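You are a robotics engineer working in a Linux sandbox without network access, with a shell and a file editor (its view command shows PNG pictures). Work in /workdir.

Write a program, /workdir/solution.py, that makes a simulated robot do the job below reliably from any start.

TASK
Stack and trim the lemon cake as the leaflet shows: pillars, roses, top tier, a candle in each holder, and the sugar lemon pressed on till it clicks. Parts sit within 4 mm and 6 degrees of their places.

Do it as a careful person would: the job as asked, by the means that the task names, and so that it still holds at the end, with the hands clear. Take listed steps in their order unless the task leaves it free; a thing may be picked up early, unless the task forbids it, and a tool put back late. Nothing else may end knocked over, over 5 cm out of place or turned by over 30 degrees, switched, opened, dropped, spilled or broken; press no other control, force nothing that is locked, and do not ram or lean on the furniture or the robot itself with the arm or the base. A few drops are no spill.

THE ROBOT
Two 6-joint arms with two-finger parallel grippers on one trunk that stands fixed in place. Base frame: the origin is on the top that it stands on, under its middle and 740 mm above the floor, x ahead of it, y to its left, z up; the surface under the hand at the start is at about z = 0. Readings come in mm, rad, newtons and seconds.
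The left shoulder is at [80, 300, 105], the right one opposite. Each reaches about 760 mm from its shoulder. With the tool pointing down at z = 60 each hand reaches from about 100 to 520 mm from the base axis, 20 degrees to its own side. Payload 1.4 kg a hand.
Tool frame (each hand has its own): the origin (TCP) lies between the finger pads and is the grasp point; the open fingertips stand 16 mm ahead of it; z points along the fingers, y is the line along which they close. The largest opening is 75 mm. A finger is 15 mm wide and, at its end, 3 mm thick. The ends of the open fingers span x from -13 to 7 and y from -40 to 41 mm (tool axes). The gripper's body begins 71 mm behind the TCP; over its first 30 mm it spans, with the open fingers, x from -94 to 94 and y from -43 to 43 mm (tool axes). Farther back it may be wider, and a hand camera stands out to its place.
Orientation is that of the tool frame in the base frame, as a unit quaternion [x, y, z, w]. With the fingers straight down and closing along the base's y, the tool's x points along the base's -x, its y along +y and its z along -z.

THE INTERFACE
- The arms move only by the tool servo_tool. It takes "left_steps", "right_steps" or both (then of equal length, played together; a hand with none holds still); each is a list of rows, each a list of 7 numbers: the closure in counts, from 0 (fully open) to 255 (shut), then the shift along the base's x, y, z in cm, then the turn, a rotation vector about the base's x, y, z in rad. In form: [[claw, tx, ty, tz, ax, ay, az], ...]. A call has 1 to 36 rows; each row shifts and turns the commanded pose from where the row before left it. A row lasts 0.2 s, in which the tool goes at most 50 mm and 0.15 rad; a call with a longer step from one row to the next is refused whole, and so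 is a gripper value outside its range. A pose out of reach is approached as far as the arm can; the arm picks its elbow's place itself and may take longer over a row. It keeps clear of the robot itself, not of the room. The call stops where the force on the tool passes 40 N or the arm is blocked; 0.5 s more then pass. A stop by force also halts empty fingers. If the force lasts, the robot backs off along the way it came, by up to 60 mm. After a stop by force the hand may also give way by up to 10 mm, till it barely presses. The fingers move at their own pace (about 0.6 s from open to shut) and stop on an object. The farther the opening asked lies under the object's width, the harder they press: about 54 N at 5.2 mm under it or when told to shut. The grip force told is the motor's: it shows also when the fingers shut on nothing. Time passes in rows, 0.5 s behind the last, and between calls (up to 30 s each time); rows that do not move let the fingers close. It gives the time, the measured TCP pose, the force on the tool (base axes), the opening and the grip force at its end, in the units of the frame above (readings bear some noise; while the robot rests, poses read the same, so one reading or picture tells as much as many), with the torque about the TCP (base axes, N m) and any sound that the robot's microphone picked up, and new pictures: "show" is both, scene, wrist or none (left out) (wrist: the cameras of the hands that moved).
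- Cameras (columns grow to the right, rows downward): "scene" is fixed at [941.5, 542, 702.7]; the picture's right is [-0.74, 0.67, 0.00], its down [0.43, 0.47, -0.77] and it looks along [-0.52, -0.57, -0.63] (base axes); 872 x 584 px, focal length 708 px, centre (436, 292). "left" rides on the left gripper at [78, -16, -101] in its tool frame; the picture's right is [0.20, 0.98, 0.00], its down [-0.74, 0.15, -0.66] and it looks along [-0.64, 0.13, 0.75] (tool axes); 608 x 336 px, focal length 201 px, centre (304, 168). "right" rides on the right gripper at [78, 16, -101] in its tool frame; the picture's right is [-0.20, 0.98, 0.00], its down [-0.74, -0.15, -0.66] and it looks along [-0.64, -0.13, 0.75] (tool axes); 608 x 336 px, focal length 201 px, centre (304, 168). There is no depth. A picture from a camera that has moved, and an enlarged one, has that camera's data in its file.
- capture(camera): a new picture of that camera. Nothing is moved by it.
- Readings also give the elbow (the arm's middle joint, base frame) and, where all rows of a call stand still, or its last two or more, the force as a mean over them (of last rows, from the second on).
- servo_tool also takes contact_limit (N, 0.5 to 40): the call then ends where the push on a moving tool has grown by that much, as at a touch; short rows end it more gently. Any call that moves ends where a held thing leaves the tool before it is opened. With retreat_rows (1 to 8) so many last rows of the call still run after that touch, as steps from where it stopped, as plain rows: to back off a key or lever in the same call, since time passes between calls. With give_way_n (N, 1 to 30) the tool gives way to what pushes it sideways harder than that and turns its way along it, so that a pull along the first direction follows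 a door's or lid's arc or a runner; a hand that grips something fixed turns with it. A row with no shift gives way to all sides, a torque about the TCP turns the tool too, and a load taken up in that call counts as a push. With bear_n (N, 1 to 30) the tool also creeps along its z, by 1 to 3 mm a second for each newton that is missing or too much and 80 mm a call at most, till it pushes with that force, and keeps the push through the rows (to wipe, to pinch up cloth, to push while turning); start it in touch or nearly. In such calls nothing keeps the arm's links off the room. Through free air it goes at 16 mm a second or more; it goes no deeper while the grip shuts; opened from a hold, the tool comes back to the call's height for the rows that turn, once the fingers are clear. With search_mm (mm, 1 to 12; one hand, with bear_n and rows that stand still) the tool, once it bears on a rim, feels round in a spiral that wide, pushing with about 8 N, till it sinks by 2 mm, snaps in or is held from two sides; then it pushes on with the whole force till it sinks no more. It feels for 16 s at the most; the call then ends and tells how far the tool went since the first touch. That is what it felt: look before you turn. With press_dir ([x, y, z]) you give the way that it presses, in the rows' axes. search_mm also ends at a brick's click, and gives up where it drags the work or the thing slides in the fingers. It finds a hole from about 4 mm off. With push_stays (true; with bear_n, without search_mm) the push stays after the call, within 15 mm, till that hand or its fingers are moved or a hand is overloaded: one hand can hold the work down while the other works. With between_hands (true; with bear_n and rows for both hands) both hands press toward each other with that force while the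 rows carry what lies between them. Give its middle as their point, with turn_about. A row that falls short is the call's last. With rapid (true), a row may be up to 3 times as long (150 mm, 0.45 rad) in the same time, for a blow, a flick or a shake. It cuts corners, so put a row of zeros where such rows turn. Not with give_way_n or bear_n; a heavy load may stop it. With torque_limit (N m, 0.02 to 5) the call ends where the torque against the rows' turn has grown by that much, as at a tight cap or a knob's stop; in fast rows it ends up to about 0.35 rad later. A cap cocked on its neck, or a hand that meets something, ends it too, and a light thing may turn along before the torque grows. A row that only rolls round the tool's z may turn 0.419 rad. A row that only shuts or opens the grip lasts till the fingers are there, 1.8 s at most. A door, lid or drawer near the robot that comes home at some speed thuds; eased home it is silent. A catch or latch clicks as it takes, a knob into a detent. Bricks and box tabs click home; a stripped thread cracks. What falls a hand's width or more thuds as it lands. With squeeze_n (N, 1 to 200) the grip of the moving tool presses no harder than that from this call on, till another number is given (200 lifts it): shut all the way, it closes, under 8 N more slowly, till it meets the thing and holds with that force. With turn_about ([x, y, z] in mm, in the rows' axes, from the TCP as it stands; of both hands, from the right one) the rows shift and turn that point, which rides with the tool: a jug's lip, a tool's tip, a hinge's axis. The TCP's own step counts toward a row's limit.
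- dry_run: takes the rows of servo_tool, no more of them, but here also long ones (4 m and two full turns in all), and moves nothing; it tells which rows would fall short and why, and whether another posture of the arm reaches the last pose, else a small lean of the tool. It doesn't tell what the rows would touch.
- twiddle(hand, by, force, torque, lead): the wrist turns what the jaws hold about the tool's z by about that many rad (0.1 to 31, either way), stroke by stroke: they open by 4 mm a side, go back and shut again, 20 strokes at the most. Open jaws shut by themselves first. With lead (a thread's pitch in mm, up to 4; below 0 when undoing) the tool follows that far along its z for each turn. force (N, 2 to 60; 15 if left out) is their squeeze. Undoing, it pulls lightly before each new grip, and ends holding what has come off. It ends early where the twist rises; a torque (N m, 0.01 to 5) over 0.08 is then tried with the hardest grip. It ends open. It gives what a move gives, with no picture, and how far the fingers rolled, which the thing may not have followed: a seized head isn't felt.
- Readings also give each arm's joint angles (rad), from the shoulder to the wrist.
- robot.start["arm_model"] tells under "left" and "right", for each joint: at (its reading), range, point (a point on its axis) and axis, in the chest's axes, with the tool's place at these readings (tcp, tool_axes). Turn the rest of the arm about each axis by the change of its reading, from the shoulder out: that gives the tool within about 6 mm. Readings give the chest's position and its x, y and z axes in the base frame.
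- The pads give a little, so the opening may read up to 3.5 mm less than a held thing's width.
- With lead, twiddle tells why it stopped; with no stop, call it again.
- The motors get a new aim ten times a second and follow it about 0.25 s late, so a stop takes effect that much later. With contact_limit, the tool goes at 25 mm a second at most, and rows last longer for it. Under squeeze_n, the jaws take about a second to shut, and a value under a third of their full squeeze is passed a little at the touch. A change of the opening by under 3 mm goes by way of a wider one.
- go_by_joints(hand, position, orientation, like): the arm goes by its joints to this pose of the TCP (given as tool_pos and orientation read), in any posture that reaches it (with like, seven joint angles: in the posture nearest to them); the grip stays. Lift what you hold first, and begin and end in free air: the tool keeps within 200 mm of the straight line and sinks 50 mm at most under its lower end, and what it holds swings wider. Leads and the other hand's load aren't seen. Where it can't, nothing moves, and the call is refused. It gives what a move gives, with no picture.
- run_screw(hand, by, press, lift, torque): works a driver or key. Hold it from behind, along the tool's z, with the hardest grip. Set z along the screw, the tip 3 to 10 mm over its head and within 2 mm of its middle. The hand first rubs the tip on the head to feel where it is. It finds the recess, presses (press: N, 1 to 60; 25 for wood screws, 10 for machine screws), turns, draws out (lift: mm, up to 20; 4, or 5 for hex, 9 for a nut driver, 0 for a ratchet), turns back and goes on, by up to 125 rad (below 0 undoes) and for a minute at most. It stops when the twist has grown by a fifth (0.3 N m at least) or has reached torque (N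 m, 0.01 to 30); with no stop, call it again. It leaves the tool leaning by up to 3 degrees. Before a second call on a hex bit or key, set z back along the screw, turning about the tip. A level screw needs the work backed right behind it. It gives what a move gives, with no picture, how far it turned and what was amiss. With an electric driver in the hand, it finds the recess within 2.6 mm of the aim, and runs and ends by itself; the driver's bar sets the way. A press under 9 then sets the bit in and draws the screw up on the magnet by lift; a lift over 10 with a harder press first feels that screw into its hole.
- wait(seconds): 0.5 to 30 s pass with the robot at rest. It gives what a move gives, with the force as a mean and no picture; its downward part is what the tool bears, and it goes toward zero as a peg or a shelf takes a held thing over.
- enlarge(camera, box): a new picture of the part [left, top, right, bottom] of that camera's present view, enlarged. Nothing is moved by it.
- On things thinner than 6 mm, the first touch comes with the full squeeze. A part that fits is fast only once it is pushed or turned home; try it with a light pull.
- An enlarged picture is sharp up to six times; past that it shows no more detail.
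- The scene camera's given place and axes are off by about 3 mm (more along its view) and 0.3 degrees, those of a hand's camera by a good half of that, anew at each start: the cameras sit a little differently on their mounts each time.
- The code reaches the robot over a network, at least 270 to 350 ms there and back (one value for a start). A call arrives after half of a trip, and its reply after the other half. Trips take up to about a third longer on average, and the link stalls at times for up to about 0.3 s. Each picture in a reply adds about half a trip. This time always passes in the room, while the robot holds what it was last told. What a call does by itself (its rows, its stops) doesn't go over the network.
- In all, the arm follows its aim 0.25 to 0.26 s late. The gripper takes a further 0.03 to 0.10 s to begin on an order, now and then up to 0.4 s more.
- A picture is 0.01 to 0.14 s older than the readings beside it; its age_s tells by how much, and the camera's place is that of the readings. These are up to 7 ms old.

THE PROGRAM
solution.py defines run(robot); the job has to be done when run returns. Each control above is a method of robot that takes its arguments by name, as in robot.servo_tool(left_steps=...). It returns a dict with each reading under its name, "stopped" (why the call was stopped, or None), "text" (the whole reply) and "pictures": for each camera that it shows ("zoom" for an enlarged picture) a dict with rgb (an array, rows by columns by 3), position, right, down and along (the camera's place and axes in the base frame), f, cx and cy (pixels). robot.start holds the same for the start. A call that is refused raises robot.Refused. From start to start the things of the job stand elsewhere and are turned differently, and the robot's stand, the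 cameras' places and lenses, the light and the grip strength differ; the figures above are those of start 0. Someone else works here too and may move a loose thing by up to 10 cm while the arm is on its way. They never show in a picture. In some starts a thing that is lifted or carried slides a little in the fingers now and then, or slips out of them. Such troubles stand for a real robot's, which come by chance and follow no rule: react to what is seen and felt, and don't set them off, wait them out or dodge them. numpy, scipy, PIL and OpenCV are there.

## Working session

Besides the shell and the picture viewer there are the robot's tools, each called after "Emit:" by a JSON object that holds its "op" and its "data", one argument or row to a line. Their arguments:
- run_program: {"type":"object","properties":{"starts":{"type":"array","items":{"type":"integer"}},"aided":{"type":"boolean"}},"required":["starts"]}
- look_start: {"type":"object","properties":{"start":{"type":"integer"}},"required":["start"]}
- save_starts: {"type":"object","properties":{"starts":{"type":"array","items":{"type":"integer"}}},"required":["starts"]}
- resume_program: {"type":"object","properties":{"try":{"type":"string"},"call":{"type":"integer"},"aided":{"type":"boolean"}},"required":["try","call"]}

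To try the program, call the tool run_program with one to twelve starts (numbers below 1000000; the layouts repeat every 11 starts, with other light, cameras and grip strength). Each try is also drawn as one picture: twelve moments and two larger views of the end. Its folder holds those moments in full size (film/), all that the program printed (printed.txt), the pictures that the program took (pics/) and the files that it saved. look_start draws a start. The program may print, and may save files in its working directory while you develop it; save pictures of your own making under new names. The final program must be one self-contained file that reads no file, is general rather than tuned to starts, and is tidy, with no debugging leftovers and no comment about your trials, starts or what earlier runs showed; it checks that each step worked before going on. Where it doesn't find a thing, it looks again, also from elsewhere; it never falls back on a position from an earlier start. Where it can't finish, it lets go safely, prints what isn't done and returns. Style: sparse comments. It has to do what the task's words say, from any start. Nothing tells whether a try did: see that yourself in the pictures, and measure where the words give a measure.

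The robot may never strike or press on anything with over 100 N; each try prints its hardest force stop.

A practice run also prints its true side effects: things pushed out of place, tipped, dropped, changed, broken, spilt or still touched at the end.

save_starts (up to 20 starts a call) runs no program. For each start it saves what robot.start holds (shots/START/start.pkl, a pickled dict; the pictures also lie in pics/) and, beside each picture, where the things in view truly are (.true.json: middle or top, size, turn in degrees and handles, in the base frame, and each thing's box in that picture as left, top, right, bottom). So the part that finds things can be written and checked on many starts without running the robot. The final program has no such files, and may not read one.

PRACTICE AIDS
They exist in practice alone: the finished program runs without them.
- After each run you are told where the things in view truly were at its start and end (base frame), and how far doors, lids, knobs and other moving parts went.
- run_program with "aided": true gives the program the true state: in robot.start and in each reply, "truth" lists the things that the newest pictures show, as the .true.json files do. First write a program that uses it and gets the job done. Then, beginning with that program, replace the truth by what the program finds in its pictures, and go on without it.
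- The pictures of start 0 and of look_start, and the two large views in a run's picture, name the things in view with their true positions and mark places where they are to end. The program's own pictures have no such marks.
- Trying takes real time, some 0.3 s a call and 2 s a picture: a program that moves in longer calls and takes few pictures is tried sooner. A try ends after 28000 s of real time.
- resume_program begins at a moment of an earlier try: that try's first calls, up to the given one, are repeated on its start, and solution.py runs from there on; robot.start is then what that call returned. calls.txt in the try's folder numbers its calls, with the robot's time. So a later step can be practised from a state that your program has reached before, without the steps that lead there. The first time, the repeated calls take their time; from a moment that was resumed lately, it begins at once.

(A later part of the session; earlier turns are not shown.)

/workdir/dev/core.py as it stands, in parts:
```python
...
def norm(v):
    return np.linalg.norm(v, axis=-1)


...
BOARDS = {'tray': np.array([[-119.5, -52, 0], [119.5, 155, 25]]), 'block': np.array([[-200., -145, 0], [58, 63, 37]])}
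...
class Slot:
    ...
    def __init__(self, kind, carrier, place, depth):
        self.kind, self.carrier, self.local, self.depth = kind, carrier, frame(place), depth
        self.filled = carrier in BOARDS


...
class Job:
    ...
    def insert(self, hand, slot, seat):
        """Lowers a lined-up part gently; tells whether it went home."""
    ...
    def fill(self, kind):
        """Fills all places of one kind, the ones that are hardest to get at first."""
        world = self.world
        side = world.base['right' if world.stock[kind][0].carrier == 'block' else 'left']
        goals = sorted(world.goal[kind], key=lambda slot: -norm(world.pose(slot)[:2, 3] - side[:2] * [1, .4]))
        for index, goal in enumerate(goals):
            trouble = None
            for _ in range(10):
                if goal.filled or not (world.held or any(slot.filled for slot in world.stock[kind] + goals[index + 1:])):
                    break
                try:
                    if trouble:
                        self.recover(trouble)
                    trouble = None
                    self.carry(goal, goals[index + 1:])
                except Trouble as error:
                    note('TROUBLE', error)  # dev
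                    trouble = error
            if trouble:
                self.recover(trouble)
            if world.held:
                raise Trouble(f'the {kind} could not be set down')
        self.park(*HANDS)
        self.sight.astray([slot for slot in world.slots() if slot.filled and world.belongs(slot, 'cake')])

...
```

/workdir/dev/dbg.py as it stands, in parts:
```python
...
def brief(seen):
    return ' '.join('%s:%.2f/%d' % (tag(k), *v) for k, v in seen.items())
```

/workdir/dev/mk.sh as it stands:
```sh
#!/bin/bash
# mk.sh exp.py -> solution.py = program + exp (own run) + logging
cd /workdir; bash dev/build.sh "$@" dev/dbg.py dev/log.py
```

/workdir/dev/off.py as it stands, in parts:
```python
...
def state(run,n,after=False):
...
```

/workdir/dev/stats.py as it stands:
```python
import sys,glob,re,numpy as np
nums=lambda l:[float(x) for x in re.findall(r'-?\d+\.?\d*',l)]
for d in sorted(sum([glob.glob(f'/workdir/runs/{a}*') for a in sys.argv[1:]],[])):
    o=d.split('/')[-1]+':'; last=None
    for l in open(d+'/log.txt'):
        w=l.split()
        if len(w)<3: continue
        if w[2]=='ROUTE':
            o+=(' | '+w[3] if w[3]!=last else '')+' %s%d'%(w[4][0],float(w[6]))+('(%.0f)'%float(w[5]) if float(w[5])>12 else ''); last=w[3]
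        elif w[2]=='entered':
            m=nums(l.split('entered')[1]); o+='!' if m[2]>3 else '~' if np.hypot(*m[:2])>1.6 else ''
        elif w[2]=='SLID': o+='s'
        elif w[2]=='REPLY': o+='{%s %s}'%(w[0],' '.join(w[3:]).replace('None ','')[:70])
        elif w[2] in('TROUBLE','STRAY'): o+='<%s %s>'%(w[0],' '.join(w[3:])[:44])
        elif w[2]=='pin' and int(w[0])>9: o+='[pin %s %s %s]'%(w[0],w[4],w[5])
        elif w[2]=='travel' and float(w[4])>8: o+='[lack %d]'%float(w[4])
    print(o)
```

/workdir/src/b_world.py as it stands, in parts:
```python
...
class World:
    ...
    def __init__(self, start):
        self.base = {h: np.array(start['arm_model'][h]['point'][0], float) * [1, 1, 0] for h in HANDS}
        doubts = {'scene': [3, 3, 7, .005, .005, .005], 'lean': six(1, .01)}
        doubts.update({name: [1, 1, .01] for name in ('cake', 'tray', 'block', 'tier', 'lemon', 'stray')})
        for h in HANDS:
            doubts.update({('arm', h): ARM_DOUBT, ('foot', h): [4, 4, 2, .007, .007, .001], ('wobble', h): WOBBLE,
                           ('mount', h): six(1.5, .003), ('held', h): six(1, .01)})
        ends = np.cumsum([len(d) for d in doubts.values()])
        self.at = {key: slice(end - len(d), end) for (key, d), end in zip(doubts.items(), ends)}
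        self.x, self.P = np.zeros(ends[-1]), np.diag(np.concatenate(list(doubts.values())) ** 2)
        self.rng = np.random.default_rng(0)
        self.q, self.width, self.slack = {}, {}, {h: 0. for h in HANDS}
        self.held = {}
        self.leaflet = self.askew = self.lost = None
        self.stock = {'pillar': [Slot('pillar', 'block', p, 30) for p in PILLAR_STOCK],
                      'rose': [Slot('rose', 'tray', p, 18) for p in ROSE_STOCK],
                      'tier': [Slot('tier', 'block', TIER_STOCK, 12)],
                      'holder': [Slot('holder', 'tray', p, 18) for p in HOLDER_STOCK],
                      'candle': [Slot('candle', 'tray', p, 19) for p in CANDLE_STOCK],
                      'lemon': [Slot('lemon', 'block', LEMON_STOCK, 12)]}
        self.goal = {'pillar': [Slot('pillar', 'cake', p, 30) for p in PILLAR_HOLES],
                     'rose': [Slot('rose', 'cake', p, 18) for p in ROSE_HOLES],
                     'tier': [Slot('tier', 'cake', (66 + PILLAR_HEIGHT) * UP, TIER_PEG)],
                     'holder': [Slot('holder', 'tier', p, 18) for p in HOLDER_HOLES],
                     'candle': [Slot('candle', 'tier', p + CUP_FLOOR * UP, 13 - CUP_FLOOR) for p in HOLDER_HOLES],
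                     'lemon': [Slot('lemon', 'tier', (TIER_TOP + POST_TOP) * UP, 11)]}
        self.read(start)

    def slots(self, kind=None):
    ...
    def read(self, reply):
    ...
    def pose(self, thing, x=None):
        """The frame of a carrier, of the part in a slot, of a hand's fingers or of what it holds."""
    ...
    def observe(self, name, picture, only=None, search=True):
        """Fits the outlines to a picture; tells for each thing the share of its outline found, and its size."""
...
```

```bash
cd /workdir && python - <<'EOF'
def sub(path, old, new):
    s = open(path).read()
    assert s.count(old) == 1, (path, old)
    open(path, 'w').write(s.replace(old, new))
sub('src/a_geom.py', "        self.filled = carrier in BOARDS\n", "        self.filled, self.rests_on = carrier in BOARDS, []\n")
sub('src/b_world.py', "        self.read(start)\n", """        for kind, below in (('tier', 'pillar'), ('holder', 'tier'), ('candle', 'holder'), ('lemon', 'tier')):
            for k, slot in enumerate(self.goal[kind]):
                slot.rests_on = self.goal[below][k:k + 1] if kind == 'candle' else self.goal[below]
        self.read(start)
""")
sub('src/g_job.py', """        goals = sorted(world.goal[kind], key=lambda slot: -norm(world.pose(slot)[:2, 3] - side[:2] * [1, .4]))
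""", """        goals = [slot for slot in world.goal[kind] if all(below.filled for below in slot.rests_on)]
        goals.sort(key=lambda slot: -norm(world.pose(slot)[:2, 3] - side[:2] * [1, .4]))
""")
EOF
bash dev/mk.sh; cd dev; time python mock.py 4 | tail -4; cd ..; python - <<'EOF'
import sys; sys.path.insert(0,'dev')
from off import *
import core
for n in (20,40,60):
    w,name,pic,args=state('016_start22',n); x0=w.x.copy(); t=time.time(); s=w.observe(name,pic); print(n,name,'%.2f'%(time.time()-t),brief(s)[:150])
EOF
free -m | head -2
```

```text
ROUTE candle left 1.4 50.0 can@tr27,128 can@ti34,0
ROUTE candle left 1.6 50.0 can@tr82,128 can@ti0,34
ROUTE lemon right 3.8 50.0 lem@bl3,-100 lem@ti0,0
370 147.5071198940277 [True, True, True, True, True, True, True, True, True, True, True, True, True, True, True, True, True, True, True, True]
20 right 0.75 cake:1.00/62 tray:0.30/20 ros@tr-70,-25:0.74/54 ros@tr-70,25:0.79/61 ros@tr0,-25:0.77/43 ros@tr0,25:0.80/46 ros@tr70,-25:0.68/34 ros@tr70,25:0.62/37 h
40 right 0.49 cake:1.00/134 tray:0.12/8 pil@ca28,-28:0.98/95 ros@tr-70,-25:0.69/52 ros@tr0,-25:0.64/45 ros@tr70,-25:0.47/32 held:0.94/85 right:0.82/39
60 right 0.27 block:0.96/26 pil@bl-27,-30:0.99/95 pil@bl-27,30:1.00/94 tie@bl-132,-40:0.72/83 lem@bl3,-100:0.97/40 right:0.89/38
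               total        used        free      shared  buff/cache   available
Mem:            3987         395        3282          13         536        3591
real	2m28.258s
user	2m15.122s
sys	0m8.941s
```

Emit:
{"op": "run_program", "data": {
  "starts": [33,34,35,36,37,38,39,40,41,42,43]
}}

```text
start 33: the program ran to its end; ended at 1184 s after 675 calls; force stops 0; side effects: none; picture: runs/017_start33/film.png
truly, at the start (base frame, mm): bottom cake tier middle [467.0, -14.0, 33.0], turned 82.0 degrees; cake pillar middle [444.0, -275.0, 49.0], turned 97.0 degrees; cake pillar middle [438.0, -220.0, 49.0], turned 97.0 degrees; cake pillar middle [385.0, -282.0, 49.0], turned 97.0 degrees; cake pillar middle [378.0, -228.0, 49.0], turned 97.0 degrees; sugar rose middle [509.0, 185.0, 25.0], turned 85.0 degrees; sugar rose middle [515.0, 255.0, 25.0], turned 85.0 degrees; sugar rose middle [521.0, 325.0, 25.0], turned 85.0 degrees; sugar rose middle [460.0, 190.0, 25.0], turned 85.0 degrees; sugar rose middle [465.0, 259.0, 25.0], turned 85.0 degrees; sugar rose middle [471.0, 329.0, 25.0], turned 85.0 degrees; top cake tier middle [467.0, -378.0, 82.0], turned 97.0 degrees; candle holder middle [406.0, 182.0, 22.0], turned 85.0 degrees; cake candle middle [356.0, 186.0, 38.0], turned 85.0 degrees; candle holder middle [410.0, 236.0, 22.0], turned 85.0 degrees; cake candle middle [361.0, 241.0, 38.0], turned 85.0 degrees
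truly, at the end (base frame, mm): bottom cake tier middle [467.0, -14.0, 33.0], turned 82.0 degrees; cake pillar middle [492.0, -46.0, 79.0], turned 174.0 degrees; cake pillar middle [499.0, 10.0, 79.0], turned 102.0 degrees; cake pillar middle [435.0, -39.0, 79.0], turned 177.0 degrees; sugar rose middle [402.0, -41.0, 66.0], turned 56.0 degrees; sugar rose middle [412.0, 29.0, 66.0], turned 67.0 degrees; sugar rose middle [477.0, 56.0, 66.0], turned 52.0 degrees; sugar rose middle [523.0, -57.0, 66.0], turned 137.0 degrees; sugar rose middle [457.0, -83.0, 66.0], turned 72.0 degrees; sugar rose middle [532.0, 12.0, 66.0], turned 87.0 degrees; top cake tier middle [467.0, -15.0, 159.0], turned 172.0 degrees; candle holder middle [462.0, -49.0, 164.0], turned -3.0 degrees; cake candle middle [501.0, -19.0, 200.0], turned 122.0 degrees; candle holder middle [472.0, 19.0, 164.0], turned 15.0 degrees; cake candle middle [472.0, 19.0, 200.0], turned 122.0 degrees; candle holder middle [433.0, -10.0, 164.0], turned 103.0 degrees
real 2286 s

start 34: the program ran to its end; ended at 1115 s after 654 calls; force stops 0; side effects: none; picture: runs/017_start34/film.png
truly, at the start (base frame, mm): bottom cake tier middle [501.0, 70.0, 33.0], turned 79.0 degrees; cake pillar middle [448.0, -232.0, 49.0], turned 92.0 degrees; cake pillar middle [446.0, -177.0, 49.0], turned 92.0 degrees; cake pillar middle [388.0, -234.0, 49.0], turned 92.0 degrees; cake pillar middle [386.0, -179.0, 49.0], turned 92.0 degrees; sugar rose middle [514.0, 294.0, 25.0], turned 81.0 degrees; sugar rose middle [525.0, 363.0, 25.0], turned 81.0 degrees; sugar rose middle [537.0, 432.0, 25.0], turned 81.0 degrees; sugar rose middle [465.0, 302.0, 25.0], turned 81.0 degrees; sugar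 rose middle [476.0, 371.0, 25.0], turned 81.0 degrees; sugar rose middle [487.0, 440.0, 25.0], turned 81.0 degrees; top cake tier middle [461.0, -337.0, 82.0], turned 92.0 degrees; candle holder middle [410.0, 299.0, 22.0], turned 81.0 degrees; cake candle middle [361.0, 307.0, 38.0], turned 81.0 degrees; candle holder middle [419.0, 353.0, 22.0], turned 81.0 degrees; cake candle middle [370.0, 361.0, 38.0], turned 81.0 degrees
truly, at the end (base frame, mm): bottom cake tier middle [501.0, 70.0, 33.0], turned 79.0 degrees; cake pillar middle [479.0, 104.0, 79.0], turned 114.0 degrees; cake pillar middle [524.0, 37.0, 79.0], turned 174.0 degrees; cake pillar middle [535.0, 93.0, 79.0], turned 129.0 degrees; sugar rose middle [568.0, 92.0, 66.0], turned 64.0 degrees; sugar rose middle [448.0, 116.0, 66.0], turned 39.0 degrees; sugar rose middle [554.0, 23.0, 66.0], turned 24.0 degrees; sugar rose middle [515.0, 139.0, 66.0], turned 34.0 degrees; sugar rose middle [435.0, 47.0, 66.0], turned 65.0 degrees; top cake tier middle [501.0, 70.0, 159.0], turned -101.0 degrees; candle holder middle [467.0, 77.0, 164.0], turned 93.0 degrees; cake candle middle [466.0, 76.0, 200.0], turned 125.0 degrees; candle holder middle [494.0, 36.0, 164.0], turned 2.0 degrees; cake candle middle [493.0, 36.0, 200.0], turned -31.0 degrees; candle holder middle [507.0, 104.0, 164.0], turned 63.0 degrees; cake candle middle [507.0, 104.0, 200.0], turned -26.0 degrees
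real 2153 s

start 35: the program ran to its end; ended at 1089 s after 620 calls; force stops 0; side effects: none; picture: runs/017_start35/film.png
truly, at the start (base frame, mm): bottom cake tier middle [397.0, 141.0, 33.0], turned 87.0 degrees; cake pillar middle [400.0, -131.0, 49.0], turned 105.0 degrees; cake pillar middle [386.0, -78.0, 49.0], turned 105.0 degrees; cake pillar middle [342.0, -146.0, 49.0], turned 105.0 degrees; cake pillar middle [328.0, -93.0, 49.0], turned 105.0 degrees; sugar rose middle [467.0, 341.0, 25.0], turned 80.0 degrees; sugar rose middle [479.0, 410.0, 25.0], turned 80.0 degrees; sugar rose middle [491.0, 479.0, 25.0], turned 80.0 degrees; sugar rose middle [418.0, 349.0, 25.0], turned 80.0 degrees; sugar rose middle [430.0, 418.0, 25.0], turned 80.0 degrees; sugar rose middle [441.0, 487.0, 25.0], turned 80.0 degrees; top cake tier middle [437.0, -230.0, 82.0], turned 105.0 degrees; candle holder middle [364.0, 346.0, 22.0], turned 80.0 degrees; cake candle middle [314.0, 354.0, 38.0], turned 80.0 degrees; candle holder middle [373.0, 400.0, 22.0], turned 80.0 degrees; cake candle middle [323.0, 408.0, 38.0], turned 80.0 degrees
truly, at the end (base frame, mm): bottom cake tier middle [397.0, 141.0, 33.0], turned 87.0 degrees; cake pillar middle [424.0, 111.0, 79.0], turned -170.0 degrees; cake pillar middle [367.0, 114.0, 79.0], turned 70.0 degrees; cake pillar middle [427.0, 168.0, 79.0], turned 107.0 degrees; sugar rose middle [339.0, 179.0, 66.0], turned 66.0 degrees; sugar rose middle [459.0, 173.0, 66.0], turned 77.0 degrees; sugar rose middle [394.0, 71.0, 66.0], turned 7.0 degrees; sugar rose middle [456.0, 104.0, 66.0], turned 62.0 degrees; sugar rose middle [401.0, 211.0, 66.0], turned 37.0 degrees; sugar rose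 middle [335.0, 110.0, 66.0], turned 67.0 degrees; top cake tier middle [397.0, 140.0, 159.0], turned 87.0 degrees; candle holder middle [363.0, 142.0, 164.0], turned 92.0 degrees; cake candle middle [363.0, 142.0, 200.0], turned 133.0 degrees; candle holder middle [396.0, 106.0, 164.0], turned 98.0 degrees; cake candle middle [396.0, 106.0, 200.0], turned 97.0 degrees; candle holder middle [432.0, 139.0, 164.0], turned 48.0 degrees
real 2032 s

start 36: the program ran to its end; ended at 1133 s after 656 calls; force stops 0; side effects: none; picture: runs/017_start36/film.png
truly, at the start (base frame, mm): bottom cake tier middle [474.0, -37.0, 33.0], turned 63.0 degrees; cake pillar middle [424.0, -320.0, 49.0], turned 82.0 degrees; cake pillar middle [432.0, -266.0, 49.0], turned 82.0 degrees; cake pillar middle [365.0, -312.0, 49.0], turned 82.0 degrees; cake pillar middle [372.0, -257.0, 49.0], turned 82.0 degrees; sugar rose middle [520.0, 182.0, 25.0], turned 82.0 degrees; sugar rose middle [529.0, 251.0, 25.0], turned 82.0 degrees; sugar rose middle [539.0, 321.0, 25.0], turned 82.0 degrees; sugar rose middle [470.0, 189.0, 25.0], turned 82.0 degrees; sugar rose middle [480.0, 258.0, 25.0], turned 82.0 degrees; sugar rose middle [490.0, 328.0, 25.0], turned 82.0 degrees; top cake tier middle [419.0, -426.0, 82.0], turned 82.0 degrees; candle holder middle [416.0, 184.0, 22.0], turned 82.0 degrees; cake candle middle [366.0, 191.0, 38.0], turned 82.0 degrees; candle holder middle [424.0, 238.0, 22.0], turned 82.0 degrees; cake candle middle [374.0, 245.0, 38.0], turned 82.0 degrees
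truly, at the end (base frame, mm): bottom cake tier middle [474.0, -37.0, 33.0], turned 63.0 degrees; cake pillar middle [512.0, -24.0, 79.0], turned 82.0 degrees; cake pillar middle [462.0, 2.0, 79.0], turned 174.0 degrees; sugar rose middle [512.0, -96.0, 66.0], turned 28.0 degrees; sugar rose middle [436.0, 22.0, 66.0], turned 48.0 degrees; sugar rose middle [404.0, -41.0, 66.0], turned 43.0 degrees; sugar rose middle [505.0, 26.0, 66.0], turned 39.0 degrees; sugar rose middle [544.0, -33.0, 66.0], turned 68.0 degrees; sugar rose middle [442.0, -99.0, 66.0], turned -3.0 degrees; top cake tier middle [474.0, -37.0, 159.0], turned 63.0 degrees; candle holder middle [504.0, -52.0, 164.0], turned 124.0 degrees; cake candle middle [489.0, -6.0, 200.0], turned 8.0 degrees; candle holder middle [459.0, -66.0, 164.0], turned -7.0 degrees; cake candle middle [444.0, -21.0, 200.0], turned -12.0 degrees; candle holder middle [444.0, -21.0, 164.0], turned 70.0 degrees; cake candle middle [459.0, -66.0, 200.0], turned -26.0 degrees
real 2165 s

start 37: the program ran to its end; ended at 1208 s after 710 calls; force stops 0; side effects: none; picture: runs/017_start37/film.png
truly, at the start (base frame, mm): bottom cake tier middle [489.0, -43.0, 33.0], turned 73.0 degrees; cake pillar middle [427.0, -294.0, 49.0], turned 101.0 degrees; cake pillar middle [417.0, -240.0, 49.0], turned 101.0 degrees; cake pillar middle [368.0, -306.0, 49.0], turned 101.0 degrees; cake pillar middle [358.0, -252.0, 49.0], turned 101.0 degrees; sugar rose middle [539.0, 196.0, 25.0], turned 101.0 degrees; sugar rose middle [526.0, 265.0, 25.0], turned 101.0 degrees; sugar rose middle [513.0, 334.0, 25.0], turned 101.0 degrees; sugar rose middle [490.0, 187.0, 25.0], turned 101.0 degrees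; sugar rose middle [477.0, 256.0, 25.0], turned 101.0 degrees; sugar rose middle [464.0, 325.0, 25.0], turned 101.0 degrees; top cake tier middle [456.0, -396.0, 82.0], turned 101.0 degrees; candle holder middle [440.0, 165.0, 22.0], turned 101.0 degrees; cake candle middle [391.0, 156.0, 38.0], turned 101.0 degrees; candle holder middle [430.0, 219.0, 22.0], turned 101.0 degrees; cake candle middle [380.0, 210.0, 38.0], turned 101.0 degrees
truly, at the end (base frame, mm): bottom cake tier middle [489.0, -43.0, 33.0], turned 73.0 degrees; cake pillar middle [525.0, -24.0, 79.0], turned -128.0 degrees; cake pillar middle [508.0, -78.0, 79.0], turned 97.0 degrees; sugar rose middle [469.0, -110.0, 66.0], turned 44.0 degrees; sugar rose middle [510.0, 24.0, 66.0], turned 63.0 degrees; sugar rose middle [557.0, -27.0, 66.0], turned 127.0 degrees; sugar rose middle [442.0, 9.0, 66.0], turned 87.0 degrees; sugar rose middle [421.0, -58.0, 66.0], turned 72.0 degrees; sugar rose middle [536.0, -94.0, 66.0], turned -177.0 degrees; top cake tier middle [490.0, -43.0, 159.0], turned 73.0 degrees; candle holder middle [522.0, -54.0, 164.0], turned 139.0 degrees; cake candle middle [522.0, -53.0, 200.0], turned 32.0 degrees; candle holder middle [500.0, -11.0, 164.0], turned 118.0 degrees; cake candle middle [479.0, -75.0, 200.0], turned 2.0 degrees; candle holder middle [458.0, -34.0, 164.0], turned 103.0 degrees; cake candle middle [500.0, -11.0, 200.0], turned 138.0 degrees
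real 2357 s

start 38: the program ran to its end; ended at 600 s after 389 calls; force stops 0; side effects: ck rose3 is still touched; picture: runs/017_start38/film.png
truly, at the start (base frame, mm): bottom cake tier middle [487.0, -89.0, 33.0], turned 75.0 degrees; cake pillar middle [461.0, -340.0, 49.0], turned 92.0 degrees; cake pillar middle [459.0, -285.0, 49.0], turned 92.0 degrees; cake pillar middle [401.0, -343.0, 49.0], turned 92.0 degrees; cake pillar middle [399.0, -288.0, 49.0], turned 92.0 degrees; sugar rose middle [517.0, 211.0, 25.0], turned 77.0 degrees; sugar rose middle [532.0, 279.0, 25.0], turned 77.0 degrees; sugar rose middle [548.0, 347.0, 25.0], turned 77.0 degrees; sugar rose middle [468.0, 222.0, 25.0], turned 77.0 degrees; sugar rose middle [484.0, 290.0, 25.0], turned 77.0 degrees; sugar rose middle [499.0, 358.0, 25.0], turned 77.0 degrees; top cake tier middle [475.0, -445.0, 82.0], turned 92.0 degrees; candle holder middle [414.0, 221.0, 22.0], turned 77.0 degrees; cake candle middle [365.0, 232.0, 38.0], turned 77.0 degrees; candle holder middle [426.0, 275.0, 22.0], turned 77.0 degrees; cake candle middle [377.0, 286.0, 38.0], turned 77.0 degrees
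truly, at the end (base frame, mm): bottom cake tier middle [485.0, -90.0, 33.0], turned 75.0 degrees; cake pillar middle [519.0, -70.0, 79.0], turned 85.0 degrees; cake pillar middle [504.0, -125.0, 79.0], turned 100.0 degrees; cake pillar middle [464.0, -55.0, 79.0], turned 75.0 degrees; cake pillar middle [450.0, -109.0, 79.0], turned 65.0 degrees; sugar rose middle [517.0, 211.0, 25.0], turned 77.0 degrees; sugar rose middle [532.0, 279.0, 25.0], turned 77.0 degrees; sugar rose middle [535.0, -139.0, 66.0], turned 122.0 degrees; sugar rose middle [298.0, -508.0, 183.0], turned 31.0 degrees; sugar rose middle [484.0, 290.0, 25.0], turned 77.0 degrees; sugar rose middle [499.0, 358.0, 25.0], turned 77.0 degrees; top cake tier middle [475.0, -445.0, 82.0], turned 92.0 degrees; candle holder middle [414.0, 221.0, 22.0], turned 77.0 degrees; cake candle middle [365.0, 232.0, 38.0], turned 77.0 degrees; candle holder middle [426.0, 275.0, 22.0], turned 77.0 degrees; cake candle middle [377.0, 286.0, 38.0], turned 77.0 degrees
Not finished: the rose could not be set down
real 1100 s

start 39: the program ran to its end; ended at 1261 s after 689 calls; force stops 0; side effects: none; picture: runs/017_start39/film.png
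truly, at the start (base frame, mm): bottom cake tier middle [446.0, -28.0, 33.0], turned 94.0 degrees; cake pillar middle [432.0, -276.0, 49.0], turned 93.0 degrees; cake pillar middle [430.0, -221.0, 49.0], turned 93.0 degrees; cake pillar middle [372.0, -279.0, 49.0], turned 93.0 degrees; cake pillar middle [370.0, -224.0, 49.0], turned 93.0 degrees; sugar rose middle [546.0, 187.0, 25.0], turned 100.0 degrees; sugar rose middle [533.0, 256.0, 25.0], turned 100.0 degrees; sugar rose middle [520.0, 325.0, 25.0], turned 100.0 degrees; sugar rose middle [496.0, 178.0, 25.0], turned 100.0 degrees; sugar rose middle [484.0, 247.0, 25.0], turned 100.0 degrees; sugar rose middle [471.0, 315.0, 25.0], turned 100.0 degrees; top cake tier middle [447.0, -381.0, 82.0], turned 93.0 degrees; candle holder middle [447.0, 156.0, 22.0], turned 100.0 degrees; cake candle middle [397.0, 147.0, 38.0], turned 100.0 degrees; candle holder middle [437.0, 210.0, 22.0], turned 100.0 degrees; cake candle middle [387.0, 201.0, 38.0], turned 100.0 degrees
truly, at the end (base frame, mm): bottom cake tier middle [440.0, -30.0, 33.0], turned 97.0 degrees; cake pillar middle [465.0, 1.0, 79.0], turned 111.0 degrees; cake pillar middle [471.0, -55.0, 79.0], turned -179.0 degrees; cake pillar middle [408.0, -6.0, 79.0], turned -173.0 degrees; sugar rose middle [505.0, -58.0, 66.0], turned -153.0 degrees; sugar rose middle [432.0, 39.0, 66.0], turned 72.0 degrees; sugar rose middle [384.0, -73.0, 66.0], turned 116.0 degrees; sugar rose middle [448.0, -100.0, 66.0], turned 106.0 degrees; sugar rose middle [376.0, -3.0, 66.0], turned 82.0 degrees; sugar rose middle [496.0, 11.0, 66.0], turned 37.0 degrees; top cake tier middle [440.0, -31.0, 159.0], turned -173.0 degrees; candle holder middle [444.0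, -65.0, 164.0], turned 66.0 degrees; cake candle middle [474.0, -27.0, 200.0], turned 116.0 degrees; candle holder middle [474.0, -27.0, 164.0], turned 17.0 degrees; cake candle middle [444.0, -65.0, 200.0], turned 17.0 degrees; candle holder middle [436.0, 3.0, 164.0], turned 42.0 degrees
real 2450 s

start 40: the program ran to its end; ended at 1559 s after 877 calls; force stops 0; side effects: none; picture: runs/017_start40/film.png
truly, at the start (base frame, mm): bottom cake tier middle [491.0, -42.0, 33.0], turned 97.0 degrees; cake pillar middle [457.0, -304.0, 49.0], turned 117.0 degrees; cake pillar middle [431.0, -255.0, 49.0], turned 117.0 degrees; cake pillar middle [403.0, -332.0, 49.0], turned 117.0 degrees; cake pillar middle [378.0, -283.0, 49.0], turned 117.0 degrees; sugar rose middle [549.0, 169.0, 25.0], turned 99.0 degrees; sugar rose middle [538.0, 238.0, 25.0], turned 99.0 degrees; sugar rose middle [527.0, 307.0, 25.0], turned 99.0 degrees; sugar rose middle [499.0, 161.0, 25.0], turned 99.0 degrees; sugar rose middle [488.0, 230.0, 25.0], turned 99.0 degrees; sugar rose middle [477.0, 299.0, 25.0], turned 99.0 degrees; top cake tier middle [513.0, -393.0, 82.0], turned 117.0 degrees; candle holder middle [449.0, 140.0, 22.0], turned 99.0 degrees; cake candle middle [399.0, 133.0, 38.0], turned 99.0 degrees; candle holder middle [440.0, 195.0, 22.0], turned 99.0 degrees; cake candle middle [391.0, 187.0, 38.0], turned 99.0 degrees
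truly, at the end (base frame, mm): bottom cake tier middle [492.0, -42.0, 33.0], turned 97.0 degrees; cake pillar middle [516.0, -10.0, 79.0], turned 122.0 degrees; cake pillar middle [523.0, -66.0, 79.0], turned 143.0 degrees; cake pillar middle [460.0, -17.0, 79.0], turned 107.0 degrees; sugar rose middle [427.0, -15.0, 66.0], turned 93.0 degrees; sugar rose middle [483.0, 28.0, 66.0], turned 137.0 degrees; sugar rose middle [548.0, 0.0, 66.0], turned 47.0 degrees; sugar rose middle [436.0, -84.0, 66.0], turned 92.0 degrees; sugar rose middle [556.0, -69.0, 66.0], turned 48.0 degrees; top cake tier middle [491.0, -41.0, 159.0], turned -173.0 degrees; candle holder middle [487.0, -7.0, 164.0], turned 47.0 degrees; cake candle middle [487.0, -7.0, 200.0], turned 132.0 degrees; candle holder middle [458.0, -45.0, 164.0], turned 47.0 degrees; cake candle middle [497.0, -74.0, 200.0], turned 114.0 degrees; candle holder middle [496.0, -74.0, 164.0], turned 133.0 degrees; cake candle middle [525.0, -37.0, 200.0], turned 2.0 degrees
real 2856 s

start 41: the program ran to its end; ended at 1305 s after 745 calls; force stops 0; side effects: none; picture: runs/017_start41/film.png
truly, at the start (base frame, mm): bottom cake tier middle [466.0, -78.0, 33.0], turned 83.0 degrees; cake pillar middle [448.0, -336.0, 49.0], turned 88.0 degrees; cake pillar middle [450.0, -281.0, 49.0], turned 88.0 degrees; cake pillar middle [388.0, -334.0, 49.0], turned 88.0 degrees; cake pillar middle [390.0, -279.0, 49.0], turned 88.0 degrees; sugar rose middle [541.0, 171.0, 25.0], turned 94.0 degrees; sugar rose middle [537.0, 241.0, 25.0], turned 94.0 degrees; sugar rose middle [533.0, 311.0, 25.0], turned 94.0 degrees; sugar rose middle [491.0, 168.0, 25.0], turned 94.0 degrees; sugar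 rose middle [487.0, 238.0, 25.0], turned 94.0 degrees; sugar rose middle [483.0, 308.0, 25.0], turned 94.0 degrees; top cake tier middle [455.0, -441.0, 82.0], turned 88.0 degrees; candle holder middle [439.0, 153.0, 22.0], turned 94.0 degrees; cake candle middle [389.0, 150.0, 38.0], turned 94.0 degrees; candle holder middle [436.0, 208.0, 22.0], turned 94.0 degrees; cake candle middle [386.0, 204.0, 38.0], turned 94.0 degrees
truly, at the end (base frame, mm): bottom cake tier middle [466.0, -78.0, 33.0], turned 83.0 degrees; cake pillar middle [497.0, -53.0, 79.0], turned 84.0 degrees; cake pillar middle [490.0, -110.0, 79.0], turned 96.0 degrees; cake pillar middle [434.0, -103.0, 79.0], turned 79.0 degrees; sugar rose middle [474.0, -9.0, 66.0], turned 68.0 degrees; sugar rose middle [402.0, -105.0, 66.0], turned 74.0 degrees; sugar rose middle [409.0, -36.0, 66.0], turned 68.0 degrees; sugar rose middle [530.0, -51.0, 66.0], turned -3.0 degrees; sugar rose middle [458.0, -147.0, 66.0], turned 99.0 degrees; sugar rose middle [522.0, -119.0, 66.0], turned 69.0 degrees; top cake tier middle [466.0, -79.0, 159.0], turned 83.0 degrees; candle holder middle [462.0, -113.0, 164.0], turned 54.0 degrees; cake candle middle [462.0, -113.0, 200.0], turned 90.0 degrees; candle holder middle [470.0, -46.0, 164.0], turned 24.0 degrees; cake candle middle [470.0, -45.0, 200.0], turned 104.0 degrees; candle holder middle [432.0, -75.0, 164.0], turned 138.0 degrees
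real 2453 s

start 42: the program ran to its end; ended at 1232 s after 722 calls; force stops 0; side effects: none; picture: runs/017_start42/film.png
truly, at the start (base frame, mm): bottom cake tier middle [475.0, -15.0, 33.0], turned 108.0 degrees; cake pillar middle [452.0, -324.0, 49.0], turned 94.0 degrees; cake pillar middle [449.0, -269.0, 49.0], turned 94.0 degrees; cake pillar middle [392.0, -328.0, 49.0], turned 94.0 degrees; cake pillar middle [389.0, -273.0, 49.0], turned 94.0 degrees; sugar rose middle [517.0, 220.0, 25.0], turned 77.0 degrees; sugar rose middle [532.0, 288.0, 25.0], turned 77.0 degrees; sugar rose middle [548.0, 357.0, 25.0], turned 77.0 degrees; sugar rose middle [468.0, 231.0, 25.0], turned 77.0 degrees; sugar rose middle [484.0, 300.0, 25.0], turned 77.0 degrees; sugar rose middle [499.0, 368.0, 25.0], turned 77.0 degrees; top cake tier middle [469.0, -428.0, 82.0], turned 94.0 degrees; candle holder middle [414.0, 231.0, 22.0], turned 77.0 degrees; cake candle middle [365.0, 242.0, 38.0], turned 77.0 degrees; candle holder middle [426.0, 285.0, 22.0], turned 77.0 degrees; cake candle middle [377.0, 296.0, 38.0], turned 77.0 degrees
truly, at the end (base frame, mm): bottom cake tier middle [475.0, -15.0, 33.0], turned 108.0 degrees; cake pillar middle [511.0, -33.0, 79.0], turned 140.0 degrees; cake pillar middle [457.0, -51.0, 79.0], turned 78.0 degrees; sugar rose middle [544.0, -29.0, 66.0], turned -21.0 degrees; sugar rose middle [407.0, -1.0, 66.0], turned 58.0 degrees; sugar rose middle [522.0, 37.0, 66.0], turned 29.0 degrees; sugar rose middle [498.0, -81.0, 66.0], turned 83.0 degrees; sugar rose middle [429.0, -67.0, 66.0], turned 63.0 degrees; sugar rose middle [454.0, 52.0, 66.0], turned 34.0 degrees; top cake tier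 middle [475.0, -15.0, 159.0], turned 108.0 degrees; candle holder middle [486.0, -48.0, 164.0], turned -52.0 degrees; cake candle middle [443.0, -27.0, 200.0], turned -24.0 degrees; candle holder middle [443.0, -27.0, 164.0], turned -18.0 degrees; cake candle middle [464.0, 16.0, 200.0], turned -41.0 degrees; candle holder middle [464.0, 16.0, 164.0], turned 39.0 degrees; cake candle middle [486.0, -48.0, 200.0], turned 63.0 degrees
real 2395 s

start 43: the program ran to its end; ended at 1070 s after 601 calls; force stops 0; side effects: none; picture: runs/017_start43/film.png
truly, at the start (base frame, mm): bottom cake tier middle [408.0, 66.0, 33.0], turned 86.0 degrees; cake pillar middle [420.0, -182.0, 49.0], turned 98.0 degrees; cake pillar middle [413.0, -127.0, 49.0], turned 98.0 degrees; cake pillar middle [361.0, -189.0, 49.0], turned 98.0 degrees; cake pillar middle [354.0, -135.0, 49.0], turned 98.0 degrees; sugar rose middle [534.0, 266.0, 25.0], turned 86.0 degrees; sugar rose middle [539.0, 335.0, 25.0], turned 86.0 degrees; sugar rose middle [544.0, 405.0, 25.0], turned 86.0 degrees; sugar rose middle [484.0, 269.0, 25.0], turned 86.0 degrees; sugar rose middle [489.0, 339.0, 25.0], turned 86.0 degrees; sugar rose middle [494.0, 409.0, 25.0], turned 86.0 degrees; top cake tier middle [444.0, -284.0, 82.0], turned 98.0 degrees; candle holder middle [430.0, 261.0, 22.0], turned 86.0 degrees; cake candle middle [380.0, 265.0, 38.0], turned 86.0 degrees; candle holder middle [434.0, 316.0, 22.0], turned 86.0 degrees; cake candle middle [384.0, 320.0, 38.0], turned 86.0 degrees
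truly, at the end (base frame, mm): bottom cake tier middle [408.0, 66.0, 33.0], turned 86.0 degrees; cake pillar middle [381.0, 96.0, 79.0], turned -171.0 degrees; cake pillar middle [435.0, 36.0, 79.0], turned 106.0 degrees; cake pillar middle [439.0, 92.0, 79.0], turned 94.0 degrees; sugar rose middle [467.0, 27.0, 66.0], turned 52.0 degrees; sugar rose middle [413.0, 135.0, 66.0], turned 51.0 degrees; sugar rose middle [350.0, 104.0, 66.0], turned 76.0 degrees; sugar rose middle [404.0, -4.0, 66.0], turned 21.0 degrees; sugar rose middle [471.0, 97.0, 66.0], turned 77.0 degrees; top cake tier middle [408.0, 65.0, 159.0], turned 86.0 degrees; candle holder middle [411.0, 99.0, 164.0], turned 67.0 degrees; cake candle middle [375.0, 67.0, 200.0], turned 1.0 degrees; candle holder middle [375.0, 67.0, 164.0], turned 42.0 degrees; cake candle middle [411.0, 98.0, 200.0], turned -4.0 degrees; candle holder middle [442.0, 63.0, 164.0], turned 70.0 degrees; cake candle middle [407.0, 31.0, 200.0], turned -24.0 degrees
real 2062 s
```

```bash
cd /workdir; python dev/stats.py 017
```

```text
017_start33: | pillar r60 r45 r60 r45s | rose l45(21) r55(15) l35(18) l45 r40 l25 l45 l30 | tier r50 | holder l55 l55 l35 l40 | candle l50 l55 l40 l45 | lemon r55~{667 heard: snap}
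017_start34: | pillar l55 r55 r55 l35 r50 | rose l50 l50(16){214 the left upper arm leant on something, up to 6 N}{215 the left upper arm leant on something, up to 7 N}{216 the left upper arm leant on something, up to 8 N}{218 the left upper arm leant on something, up to 10 N}{219 the left upper arm leant on something, up to 10 N}{220 the left upper arm leant on something, up to 11 N}{222 the left upper arm leant on something, up to 12 N}{223 the left upper arm leant on something, up to 12 N}{224 the left upper arm leant on something, up to 12 N}{226 the left upper arm leant on something, up to 14 N}{227 the left upper arm leant on something, up to 14 N}{228 the left upper arm leant on something, up to 14 N}{230 the left upper arm leant on something, up to 14 N}{231 the left upper arm leant on something, up to 16 N}{232 the left upper arm leant on something, up to 18 N}{233 the left upper arm leant on something, up to 18 N}{235 the left upper arm leant on something, up to 18 N}{236 the left upper arm leant on something, up to 17 N}{237 the left upper arm leant on something, up to 11 N}{238 the left upper arm leant on something, up to 9 N} l25{239 the left upper arm leant on something, up to 9 N}! l55 l30 l30 | tier r70 | holder l45 l35 l40 l30 | candle l45 l40 l45 l35 | lemon r65{646 heard: snap}
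017_start35: | pillar l60 r50 r50 l25 r50 | rose l15 l20 l25 l30 l25 l25 | tier r60 | holder l25 l25 l30 l25 | candle l30 l25 l30 l25 | lemon r60{612 heard: snap}
017_start36: | pillar r55s<46 the pillar slid in the fingers>s<62 the pillar slid in the fingers> l40 r50 r65s r45 | rose l40 l50 l25 l40 l30 l35 | tier r55 | holder l45 l40 l45 l35 | candle l50 l45 l45 l40 | lemon r60{648 heard: snap}
017_start37: | pillar r50 r40 r50s<109 the pillar slid in the fingers> r35 | rose l55(20) r50(13) l50(21) l50 r40 l25 l45 l30 | tier r50 | holder l40 r50 l55 l40 l40 | candle l55~ l55 l45 l45 | lemon r55{702 heard: snap}
017_start38:{2 right hand out of reach, approached as far as the arm can: row 5 (row } | pillar r50 r35 r40 r30 | rose l45(20) r60(15) l45(21) r70(16)!!!!<377 the rose does not go in>{379 right hand out of reach, approached as far as the arm can: row 18 (row}<379 the right arm was stopped on its way><381 there is no room to set the rose down><383 there is no room to set the rose down><384 there is no room to set the rose down><385 there is no room to set the rose down><386 there is no room to set the rose down><387 there is no room to set the rose down><388 there is no room to set the rose down>
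017_start39: | pillar r55 r40 r45 r30 | rose l30(26) r60(20) l55(14) l40 r40 l25 l55! l40 | tier r35 | holder l45 l45 l35 l40 | candle l45 l55 l40 l45 | lemon r45{681 heard: snap}
017_start40: | pillar r50 r35s r40 r30 | rose l45(21) r40(16){193 the right upper arm leant on something, up to 7 N}{196 the right upper arm leant on something, up to 4 N} l55(20) l45 r40 l50 l45 r40 l45 | tier r40 | holder l55 r60 l55 r40 l50 l55 | candle l55 r50 l55 r40 l55! l55 | lemon r50{869 heard: snap}
017_start41: | pillar r45 r35 r35 r25 | rose l40(16) r50(13) l35(20) l70(14) l40 r35 l35[pin 302 tier 1.00]<302 something was moved> l35 l40 r40 l40 | tier r35 | holder l55 l45 r45 l45 l50 | candle l60 r55 l50 l55 | lemon r45{737 heard: snap}
017_start42: | pillar r45 r60 r35 r45 | rose l25(19) l65(14) l40 r40 l50(12) l40 r40 l25 l40 | tier r50 | holder l45 l50s l35 l45 | candle l45 l55 l40 l50 | lemon r50{714 heard: snap}
017_start43: | pillar r60 r45s r60 r45 | rose l50 l15 l35 l25 l25 l25 | tier r55 | holder l35 l35 l25 l30 | candle l30 l35 l30 l25 | lemon r55{593 heard: snap}
```

View /workdir/runs/017_start33/film.png

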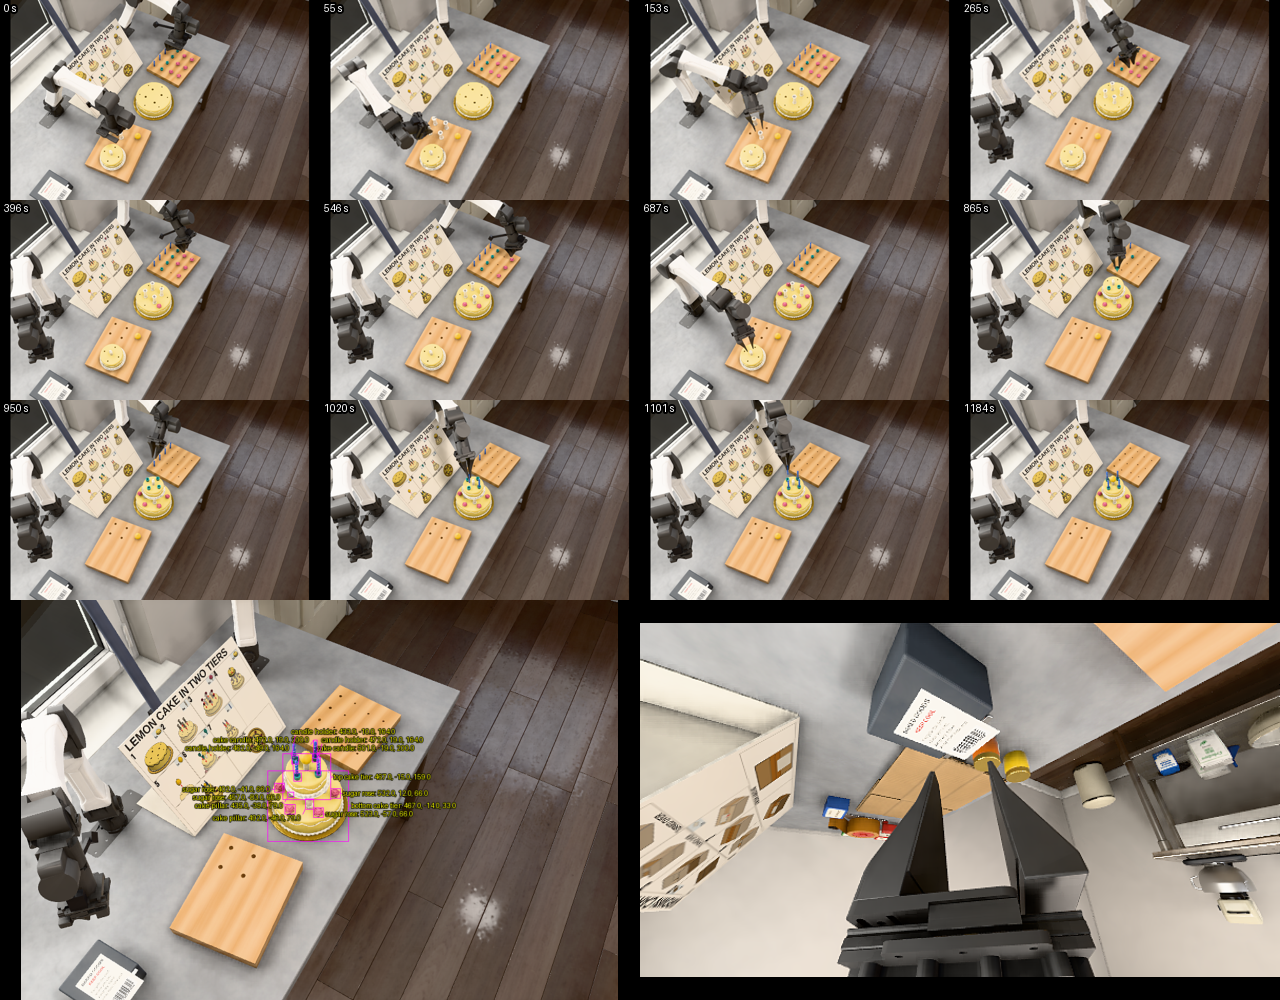

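```bash
cd /workdir && awk '$1>=325 && $1<=382' runs/017_start38/log.txt | grep -v '^ *[0-9]* *[0-9]*   obs\|leaflet\| grip ' | cut -c1-150; awk '$1>=335 && $1<=380' runs/017_start38/moves.txt | cut -c1-170 | head -30
```

```text
 327   526 look right 0.98 137.00 0.91 45.00 0.00 0
 327   526 hover [-5.73  0.4  -3.67]
 329   529 entered [-2.39  0.48  6.03] [-0.1 -1.3  6.6]
 330   529 look right 0.96 140.00 0.85 82.00 0.00 0
 332   531 look right 0.97 131.00 0.89 72.00 0.00 0
 333   531 ACROSS 0.00 0 [ 0. -0. -0.  0.]
 337   536 look right 0.96 134.00 0.91 68.00 0.00 0
 337   536 hover [-2.73 -0.57 -3.61]
 341   540 look right 0.94 132.00 0.86 66.00 0.00 0
 341   540 hover [-2.71 -1.1  -3.83]
 345   544 look right 0.98 121.00 0.91 55.00 0.00 0
 345   544 hover [-2.98 -0.86 -4.02]
 349   548 look right 0.95 107.00 0.87 60.00 0.00 0
 349   548 hover [-1.85 -0.58 -3.7 ]
 351   552 entered [ 0.34 -0.61  5.11] [-5.1  0.   3.5]
 352   552 look right 0.97 103.00 0.90 73.00 0.00 0
 354   554 look right 0.97 107.00 0.88 75.00 0.00 0
 355   554 ACROSS 0.00 0 [ 0. -0. -0.  0.]
 359   559 look right 0.35 63.00 0.00 0 0.00 0
 359   559 look right 0.98 53.00 0.00 0 0.00 0
 359   559 hover [ -0.37  -1.27 -17.74]
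 363   563 look right 0.96 52.00 0.00 0 0.00 0
 363   563 hover [ -1.97  -2.71 -18.65]
 367   568 look right 0.97 130.00 0.98 56.00 0.00 0
 367   568 hover [-3.83 -3.08 -3.43]
 371   572 look right 0.97 133.00 0.92 99.00 0.00 0
 371   572 hover [ 0.36 -1.06  0.49]
 373   576 entered [ 8.88  0.72 12.43] [-2.1  1.2 -0.6]
 374   576 look right 0.97 136.00 0.84 116.00 0.00 0
 376   579 look right 0.98 149.00 0.76 118.00 0.00 0
 377   579 ACROSS 0.00 0 [-0.93 -0.49  0.02  0.  ]
 377   579 TROUBLE the rose does not go in
 378   584 travel right 0.00
 379   588   REPLY None right hand out of reach, approached as far as the arm can: row 18 (row 18: joint 4 at its end (1 is at the shoulder); short by
 379   588 TROUBLE the right arm was stopped on its way
 379   588 travel right 0.00
 381   591 check cake 0.95/216 tray 0.86/251 block 1.00/89 tier 1.00/88 lemon 0.88/26
 381   591 place inf
 381   591 TROUBLE there is no room to set the rose down
 381   591 travel right 0.00
335 r L0.4 | want 1.8 0.2 3.3 | miss -2.1 0.0 -3.3 | dq -2 1 -6 -6 12 -2 | eq 3 -1 6 7 -13 -1 | sag -18 310 -723 273 15 -38 | F -2 1 4
336 r L0.4 | want 2.1 -0.0 3.3 | miss -2.1 0.2 -2.9 | dq -3 1 -6 -7 13 1 | eq 3 -5 13 -2 -11 4 | sag -19 311 -726 270 20 -38 | F 1 -1 4
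338 r L0.4 | want 2.4 -0.4 3.6 | miss -1.9 -1.0 -4.5 | dq -4 8 -20 7 16 -7 | eq -3 -2 25 -13 10 7 | sag -20 313 -731 271 24 -39 | F 1 1 6
339 r L0.4 | want 0.8 3.2 4.5 | miss -2.0 -0.7 -4.5 | dq 8 0 -22 11 -10 -6 | eq 1 4 4 13 -6 -12 | sag -19 313 -741 276 20 -42 | F -0 -1 5
340 r L0.4 | want 1.9 0.4 4.6 | miss -0.6 -1.9 -3.4 | dq -1 -6 -1 -16 7 13 | eq -2 10 -12 23 -6 -9 | sag -19 312 -743 271 23 -37 | F 4 -1 4
342 r L0.4 | want 2.4 -0.1 4.0 | miss -2.7 -0.8 -4.8 | dq -3 -2 -2 -15 13 5 | eq 0 -4 21 -1 -7 -3 | sag -18 307 -738 262 25 -34 | F -0 0 4
343 r L0.4 | want 2.6 0.7 4.8 | miss -2.6 -0.2 -5.1 | dq -1 3 -18 -2 7 4 | eq 1 -3 23 -8 -2 7 | sag -18 309 -746 262 28 -32 | F 1 -1 5
344 r L0.4 | want 2.5 0.2 5.1 | miss -2.5 -0.2 -5.1 | dq -1 2 -21 6 2 -6 | eq 1 -2 21 -6 -2 6 | sag -19 310 -756 265 29 -35 | F 1 -0 6
346 r L0.4 | want 2.2 0.6 4.2 | miss -2.2 -0.7 -4.2 | dq -0 -0 -11 -2 5 -7 | eq 1 10 -11 31 -9 -15 | sag -19 311 -764 268 29 -38 | F -5 1 3
347 r L0.4 | want 2.0 0.6 4.3 | miss -1.3 -1.6 -3.3 | dq -1 -13 16 -34 10 17 | eq -2 -9 27 -18 -4 16 | sag -19 307 -759 255 33 -31 | F -2 1 2
348 r L0.4 | want 0.4 2.9 3.4 | miss -1.1 -0.3 -3.7 | dq 5 5 -20 12 5 -14 | eq -1 -1 18 -13 5 9 | sag -18 310 -770 263 35 -38 | F 1 -1 5
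350 r L0.0 | want 1.2 1.1 -5.7 | miss -0.5 -1.1 5.1 | dq 2 6 11 -18 -2 -14 | eq -2 -2 -16 20 3 7 | sag -18 311 -777 268 33 -41 | F -3 -1 4
351 r L0.0 | want 0.5 1.1 -7.1 | miss 0.4 -0.5 7.1 | dq 2 2 24 -29 -2 -6 | eq -1 5 -40 38 -3 3 | sag -18 311 -777 268 33 -41 | F -5 0 4
353 r L0.0 | want -0.1 -0.3 6.7 | miss 0.4 -1.6 -5.8 | dq -2 -4 -14 16 9 -7 | eq -2 2 15 -11 -5 -6 | sag -18 311 -777 268 33 -41 | F -1 1 4
356 r L0.4 | want 0.4 -3.2 3.2 | miss 0.2 1.1 -4.3 | dq -9 5 -14 23 19 -17 | eq 2 12 -5 2 2 -3 | sag -18 311 -777 268 33 -41 | F -2 1 3
357 r L0.4 | want -0.4 -1.1 4.4 | miss 0.7 -0.9 -8.2 | dq -2 -15 10 -6 -2 6 | eq 4 17 -19 20 -32 -9 | sag -19 306 -775 267 32 -40 | F 2 1 1
358 r L0.4 | want -0.9 0.8 8.3 | miss 1.2 -0.7 -15.9 | dq -4 -19 23 -24 33 10 | eq 3 17 13 -20 -29 10 | sag -20 299 -768 259 45 -37 | F 4 0 1
360 r L0.4 | want -0.2 -0.6 17.5 | miss -1.3 0.4 -19.1 | dq -6 3 -59 68 28 -33 | eq 6 9 40 -30 -29 -6 | sag -21 292 -773 267 56 -41 | F 2 2 1
361 r L0.4 | want 1.0 -0.3 19.0 | miss -1.5 -0.2 -19.1 | dq -6 -13 -32 23 29 9 | eq 4 6 50 -38 -23 -3 | sag -24 289 -789 279 68 -39 | F 4 2 -0
362 r L0.4 | want 1.4 0.2 19.1 | miss -2.4 -2.2 -18.9 | dq -4 -7 -47 35 23 4 | eq -1 10 43 -18 -18 -13 | sag -25 286 -809 294 77 -37 | F -0 3 -0
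364 r L0.4 | want 0.8 2.1 19.0 | miss -0.9 -2.0 -10.5 | dq 1 -30 -5 -13 17 28 | eq -1 8 15 -4 -16 3 | sag -25 282 -826 301 84 -32 | F 1 0 -2
365 r L0.4 | want 0.8 2.1 10.5 | miss -5.7 -2.5 -1.0 | dq 1 -10 -11 -0 17 -1 | eq -1 -7 7 32 -12 10 | sag -25 279 -832 303 91 -33 | F 2 -0 0
366 r L0.4 | want 5.4 2.7 0.9 | miss -3.1 -3.4 -4.0 | dq 2 5 -3 -36 12 -8 | eq -5 -4 17 10 -8 7 | sag -24 282 -835 290 96 -37 | F -2 0 1
368 r L0.4 | want 1.8 4.8 3.7 | miss -1.0 -2.9 0.3 | dq 7 -4 1 -26 9 -1 | eq -5 -9 13 0 -3 5 | sag -22 284 -842 286 99 -40 | F 5 -1 -0
369 r L0.4 | want 0.8 3.0 -0.3 | miss -1.3 -2.7 -0.4 | dq 5 7 -10 -3 3 -4 | eq -5 2 -5 26 -0 -18 | sag -20 287 -847 286 100 -42 | F -2 1 -1
370 r L0.4 | want 1.2 2.8 0.4 | miss 0.7 -1.1 1.3 | dq 5 -4 8 -29 0 20 | eq -2 -9 11 -17 -2 17 | sag -19 286 -845 276 100 -34 | F 2 -1 0
372 r L0.0 | want 0.3 -1.0 -10.3 | miss 5.9 -1.0 10.8 | dq -5 13 27 -23 19 -19 | eq -2 -3 -37 4 -8 4 | sag -18 290 -849 282 101 -41 | F 1 -1 1
373 r L0.0 | want -5.9 0.7 -12.9 | miss 7.1 0.3 15.0 | dq 2 2 46 -14 8 -2 | eq -1 -5 -46 3 -2 -1 | sag -18 290 -849 282 101 -41 | F -2 1 -1
375 r L0.0 | want -7.1 -0.3 -1.5 | miss 1.9 -1.2 7.5 | dq -1 -3 15 26 14 11 | eq -2 4 -40 37 -6 -15 | sag -18 290 -849 282 101 -41 | F 2 0 -0
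378 r L0.7 | want -3.2 17.1 55.4 | miss -13.6 -11.6 -56.7 | dq 34 -9 -193 88 -7 118 | eq -16 58 87 87 -10 -67 | sag -18 290 -849 282 101 -41 | F 2 -0 -1
```

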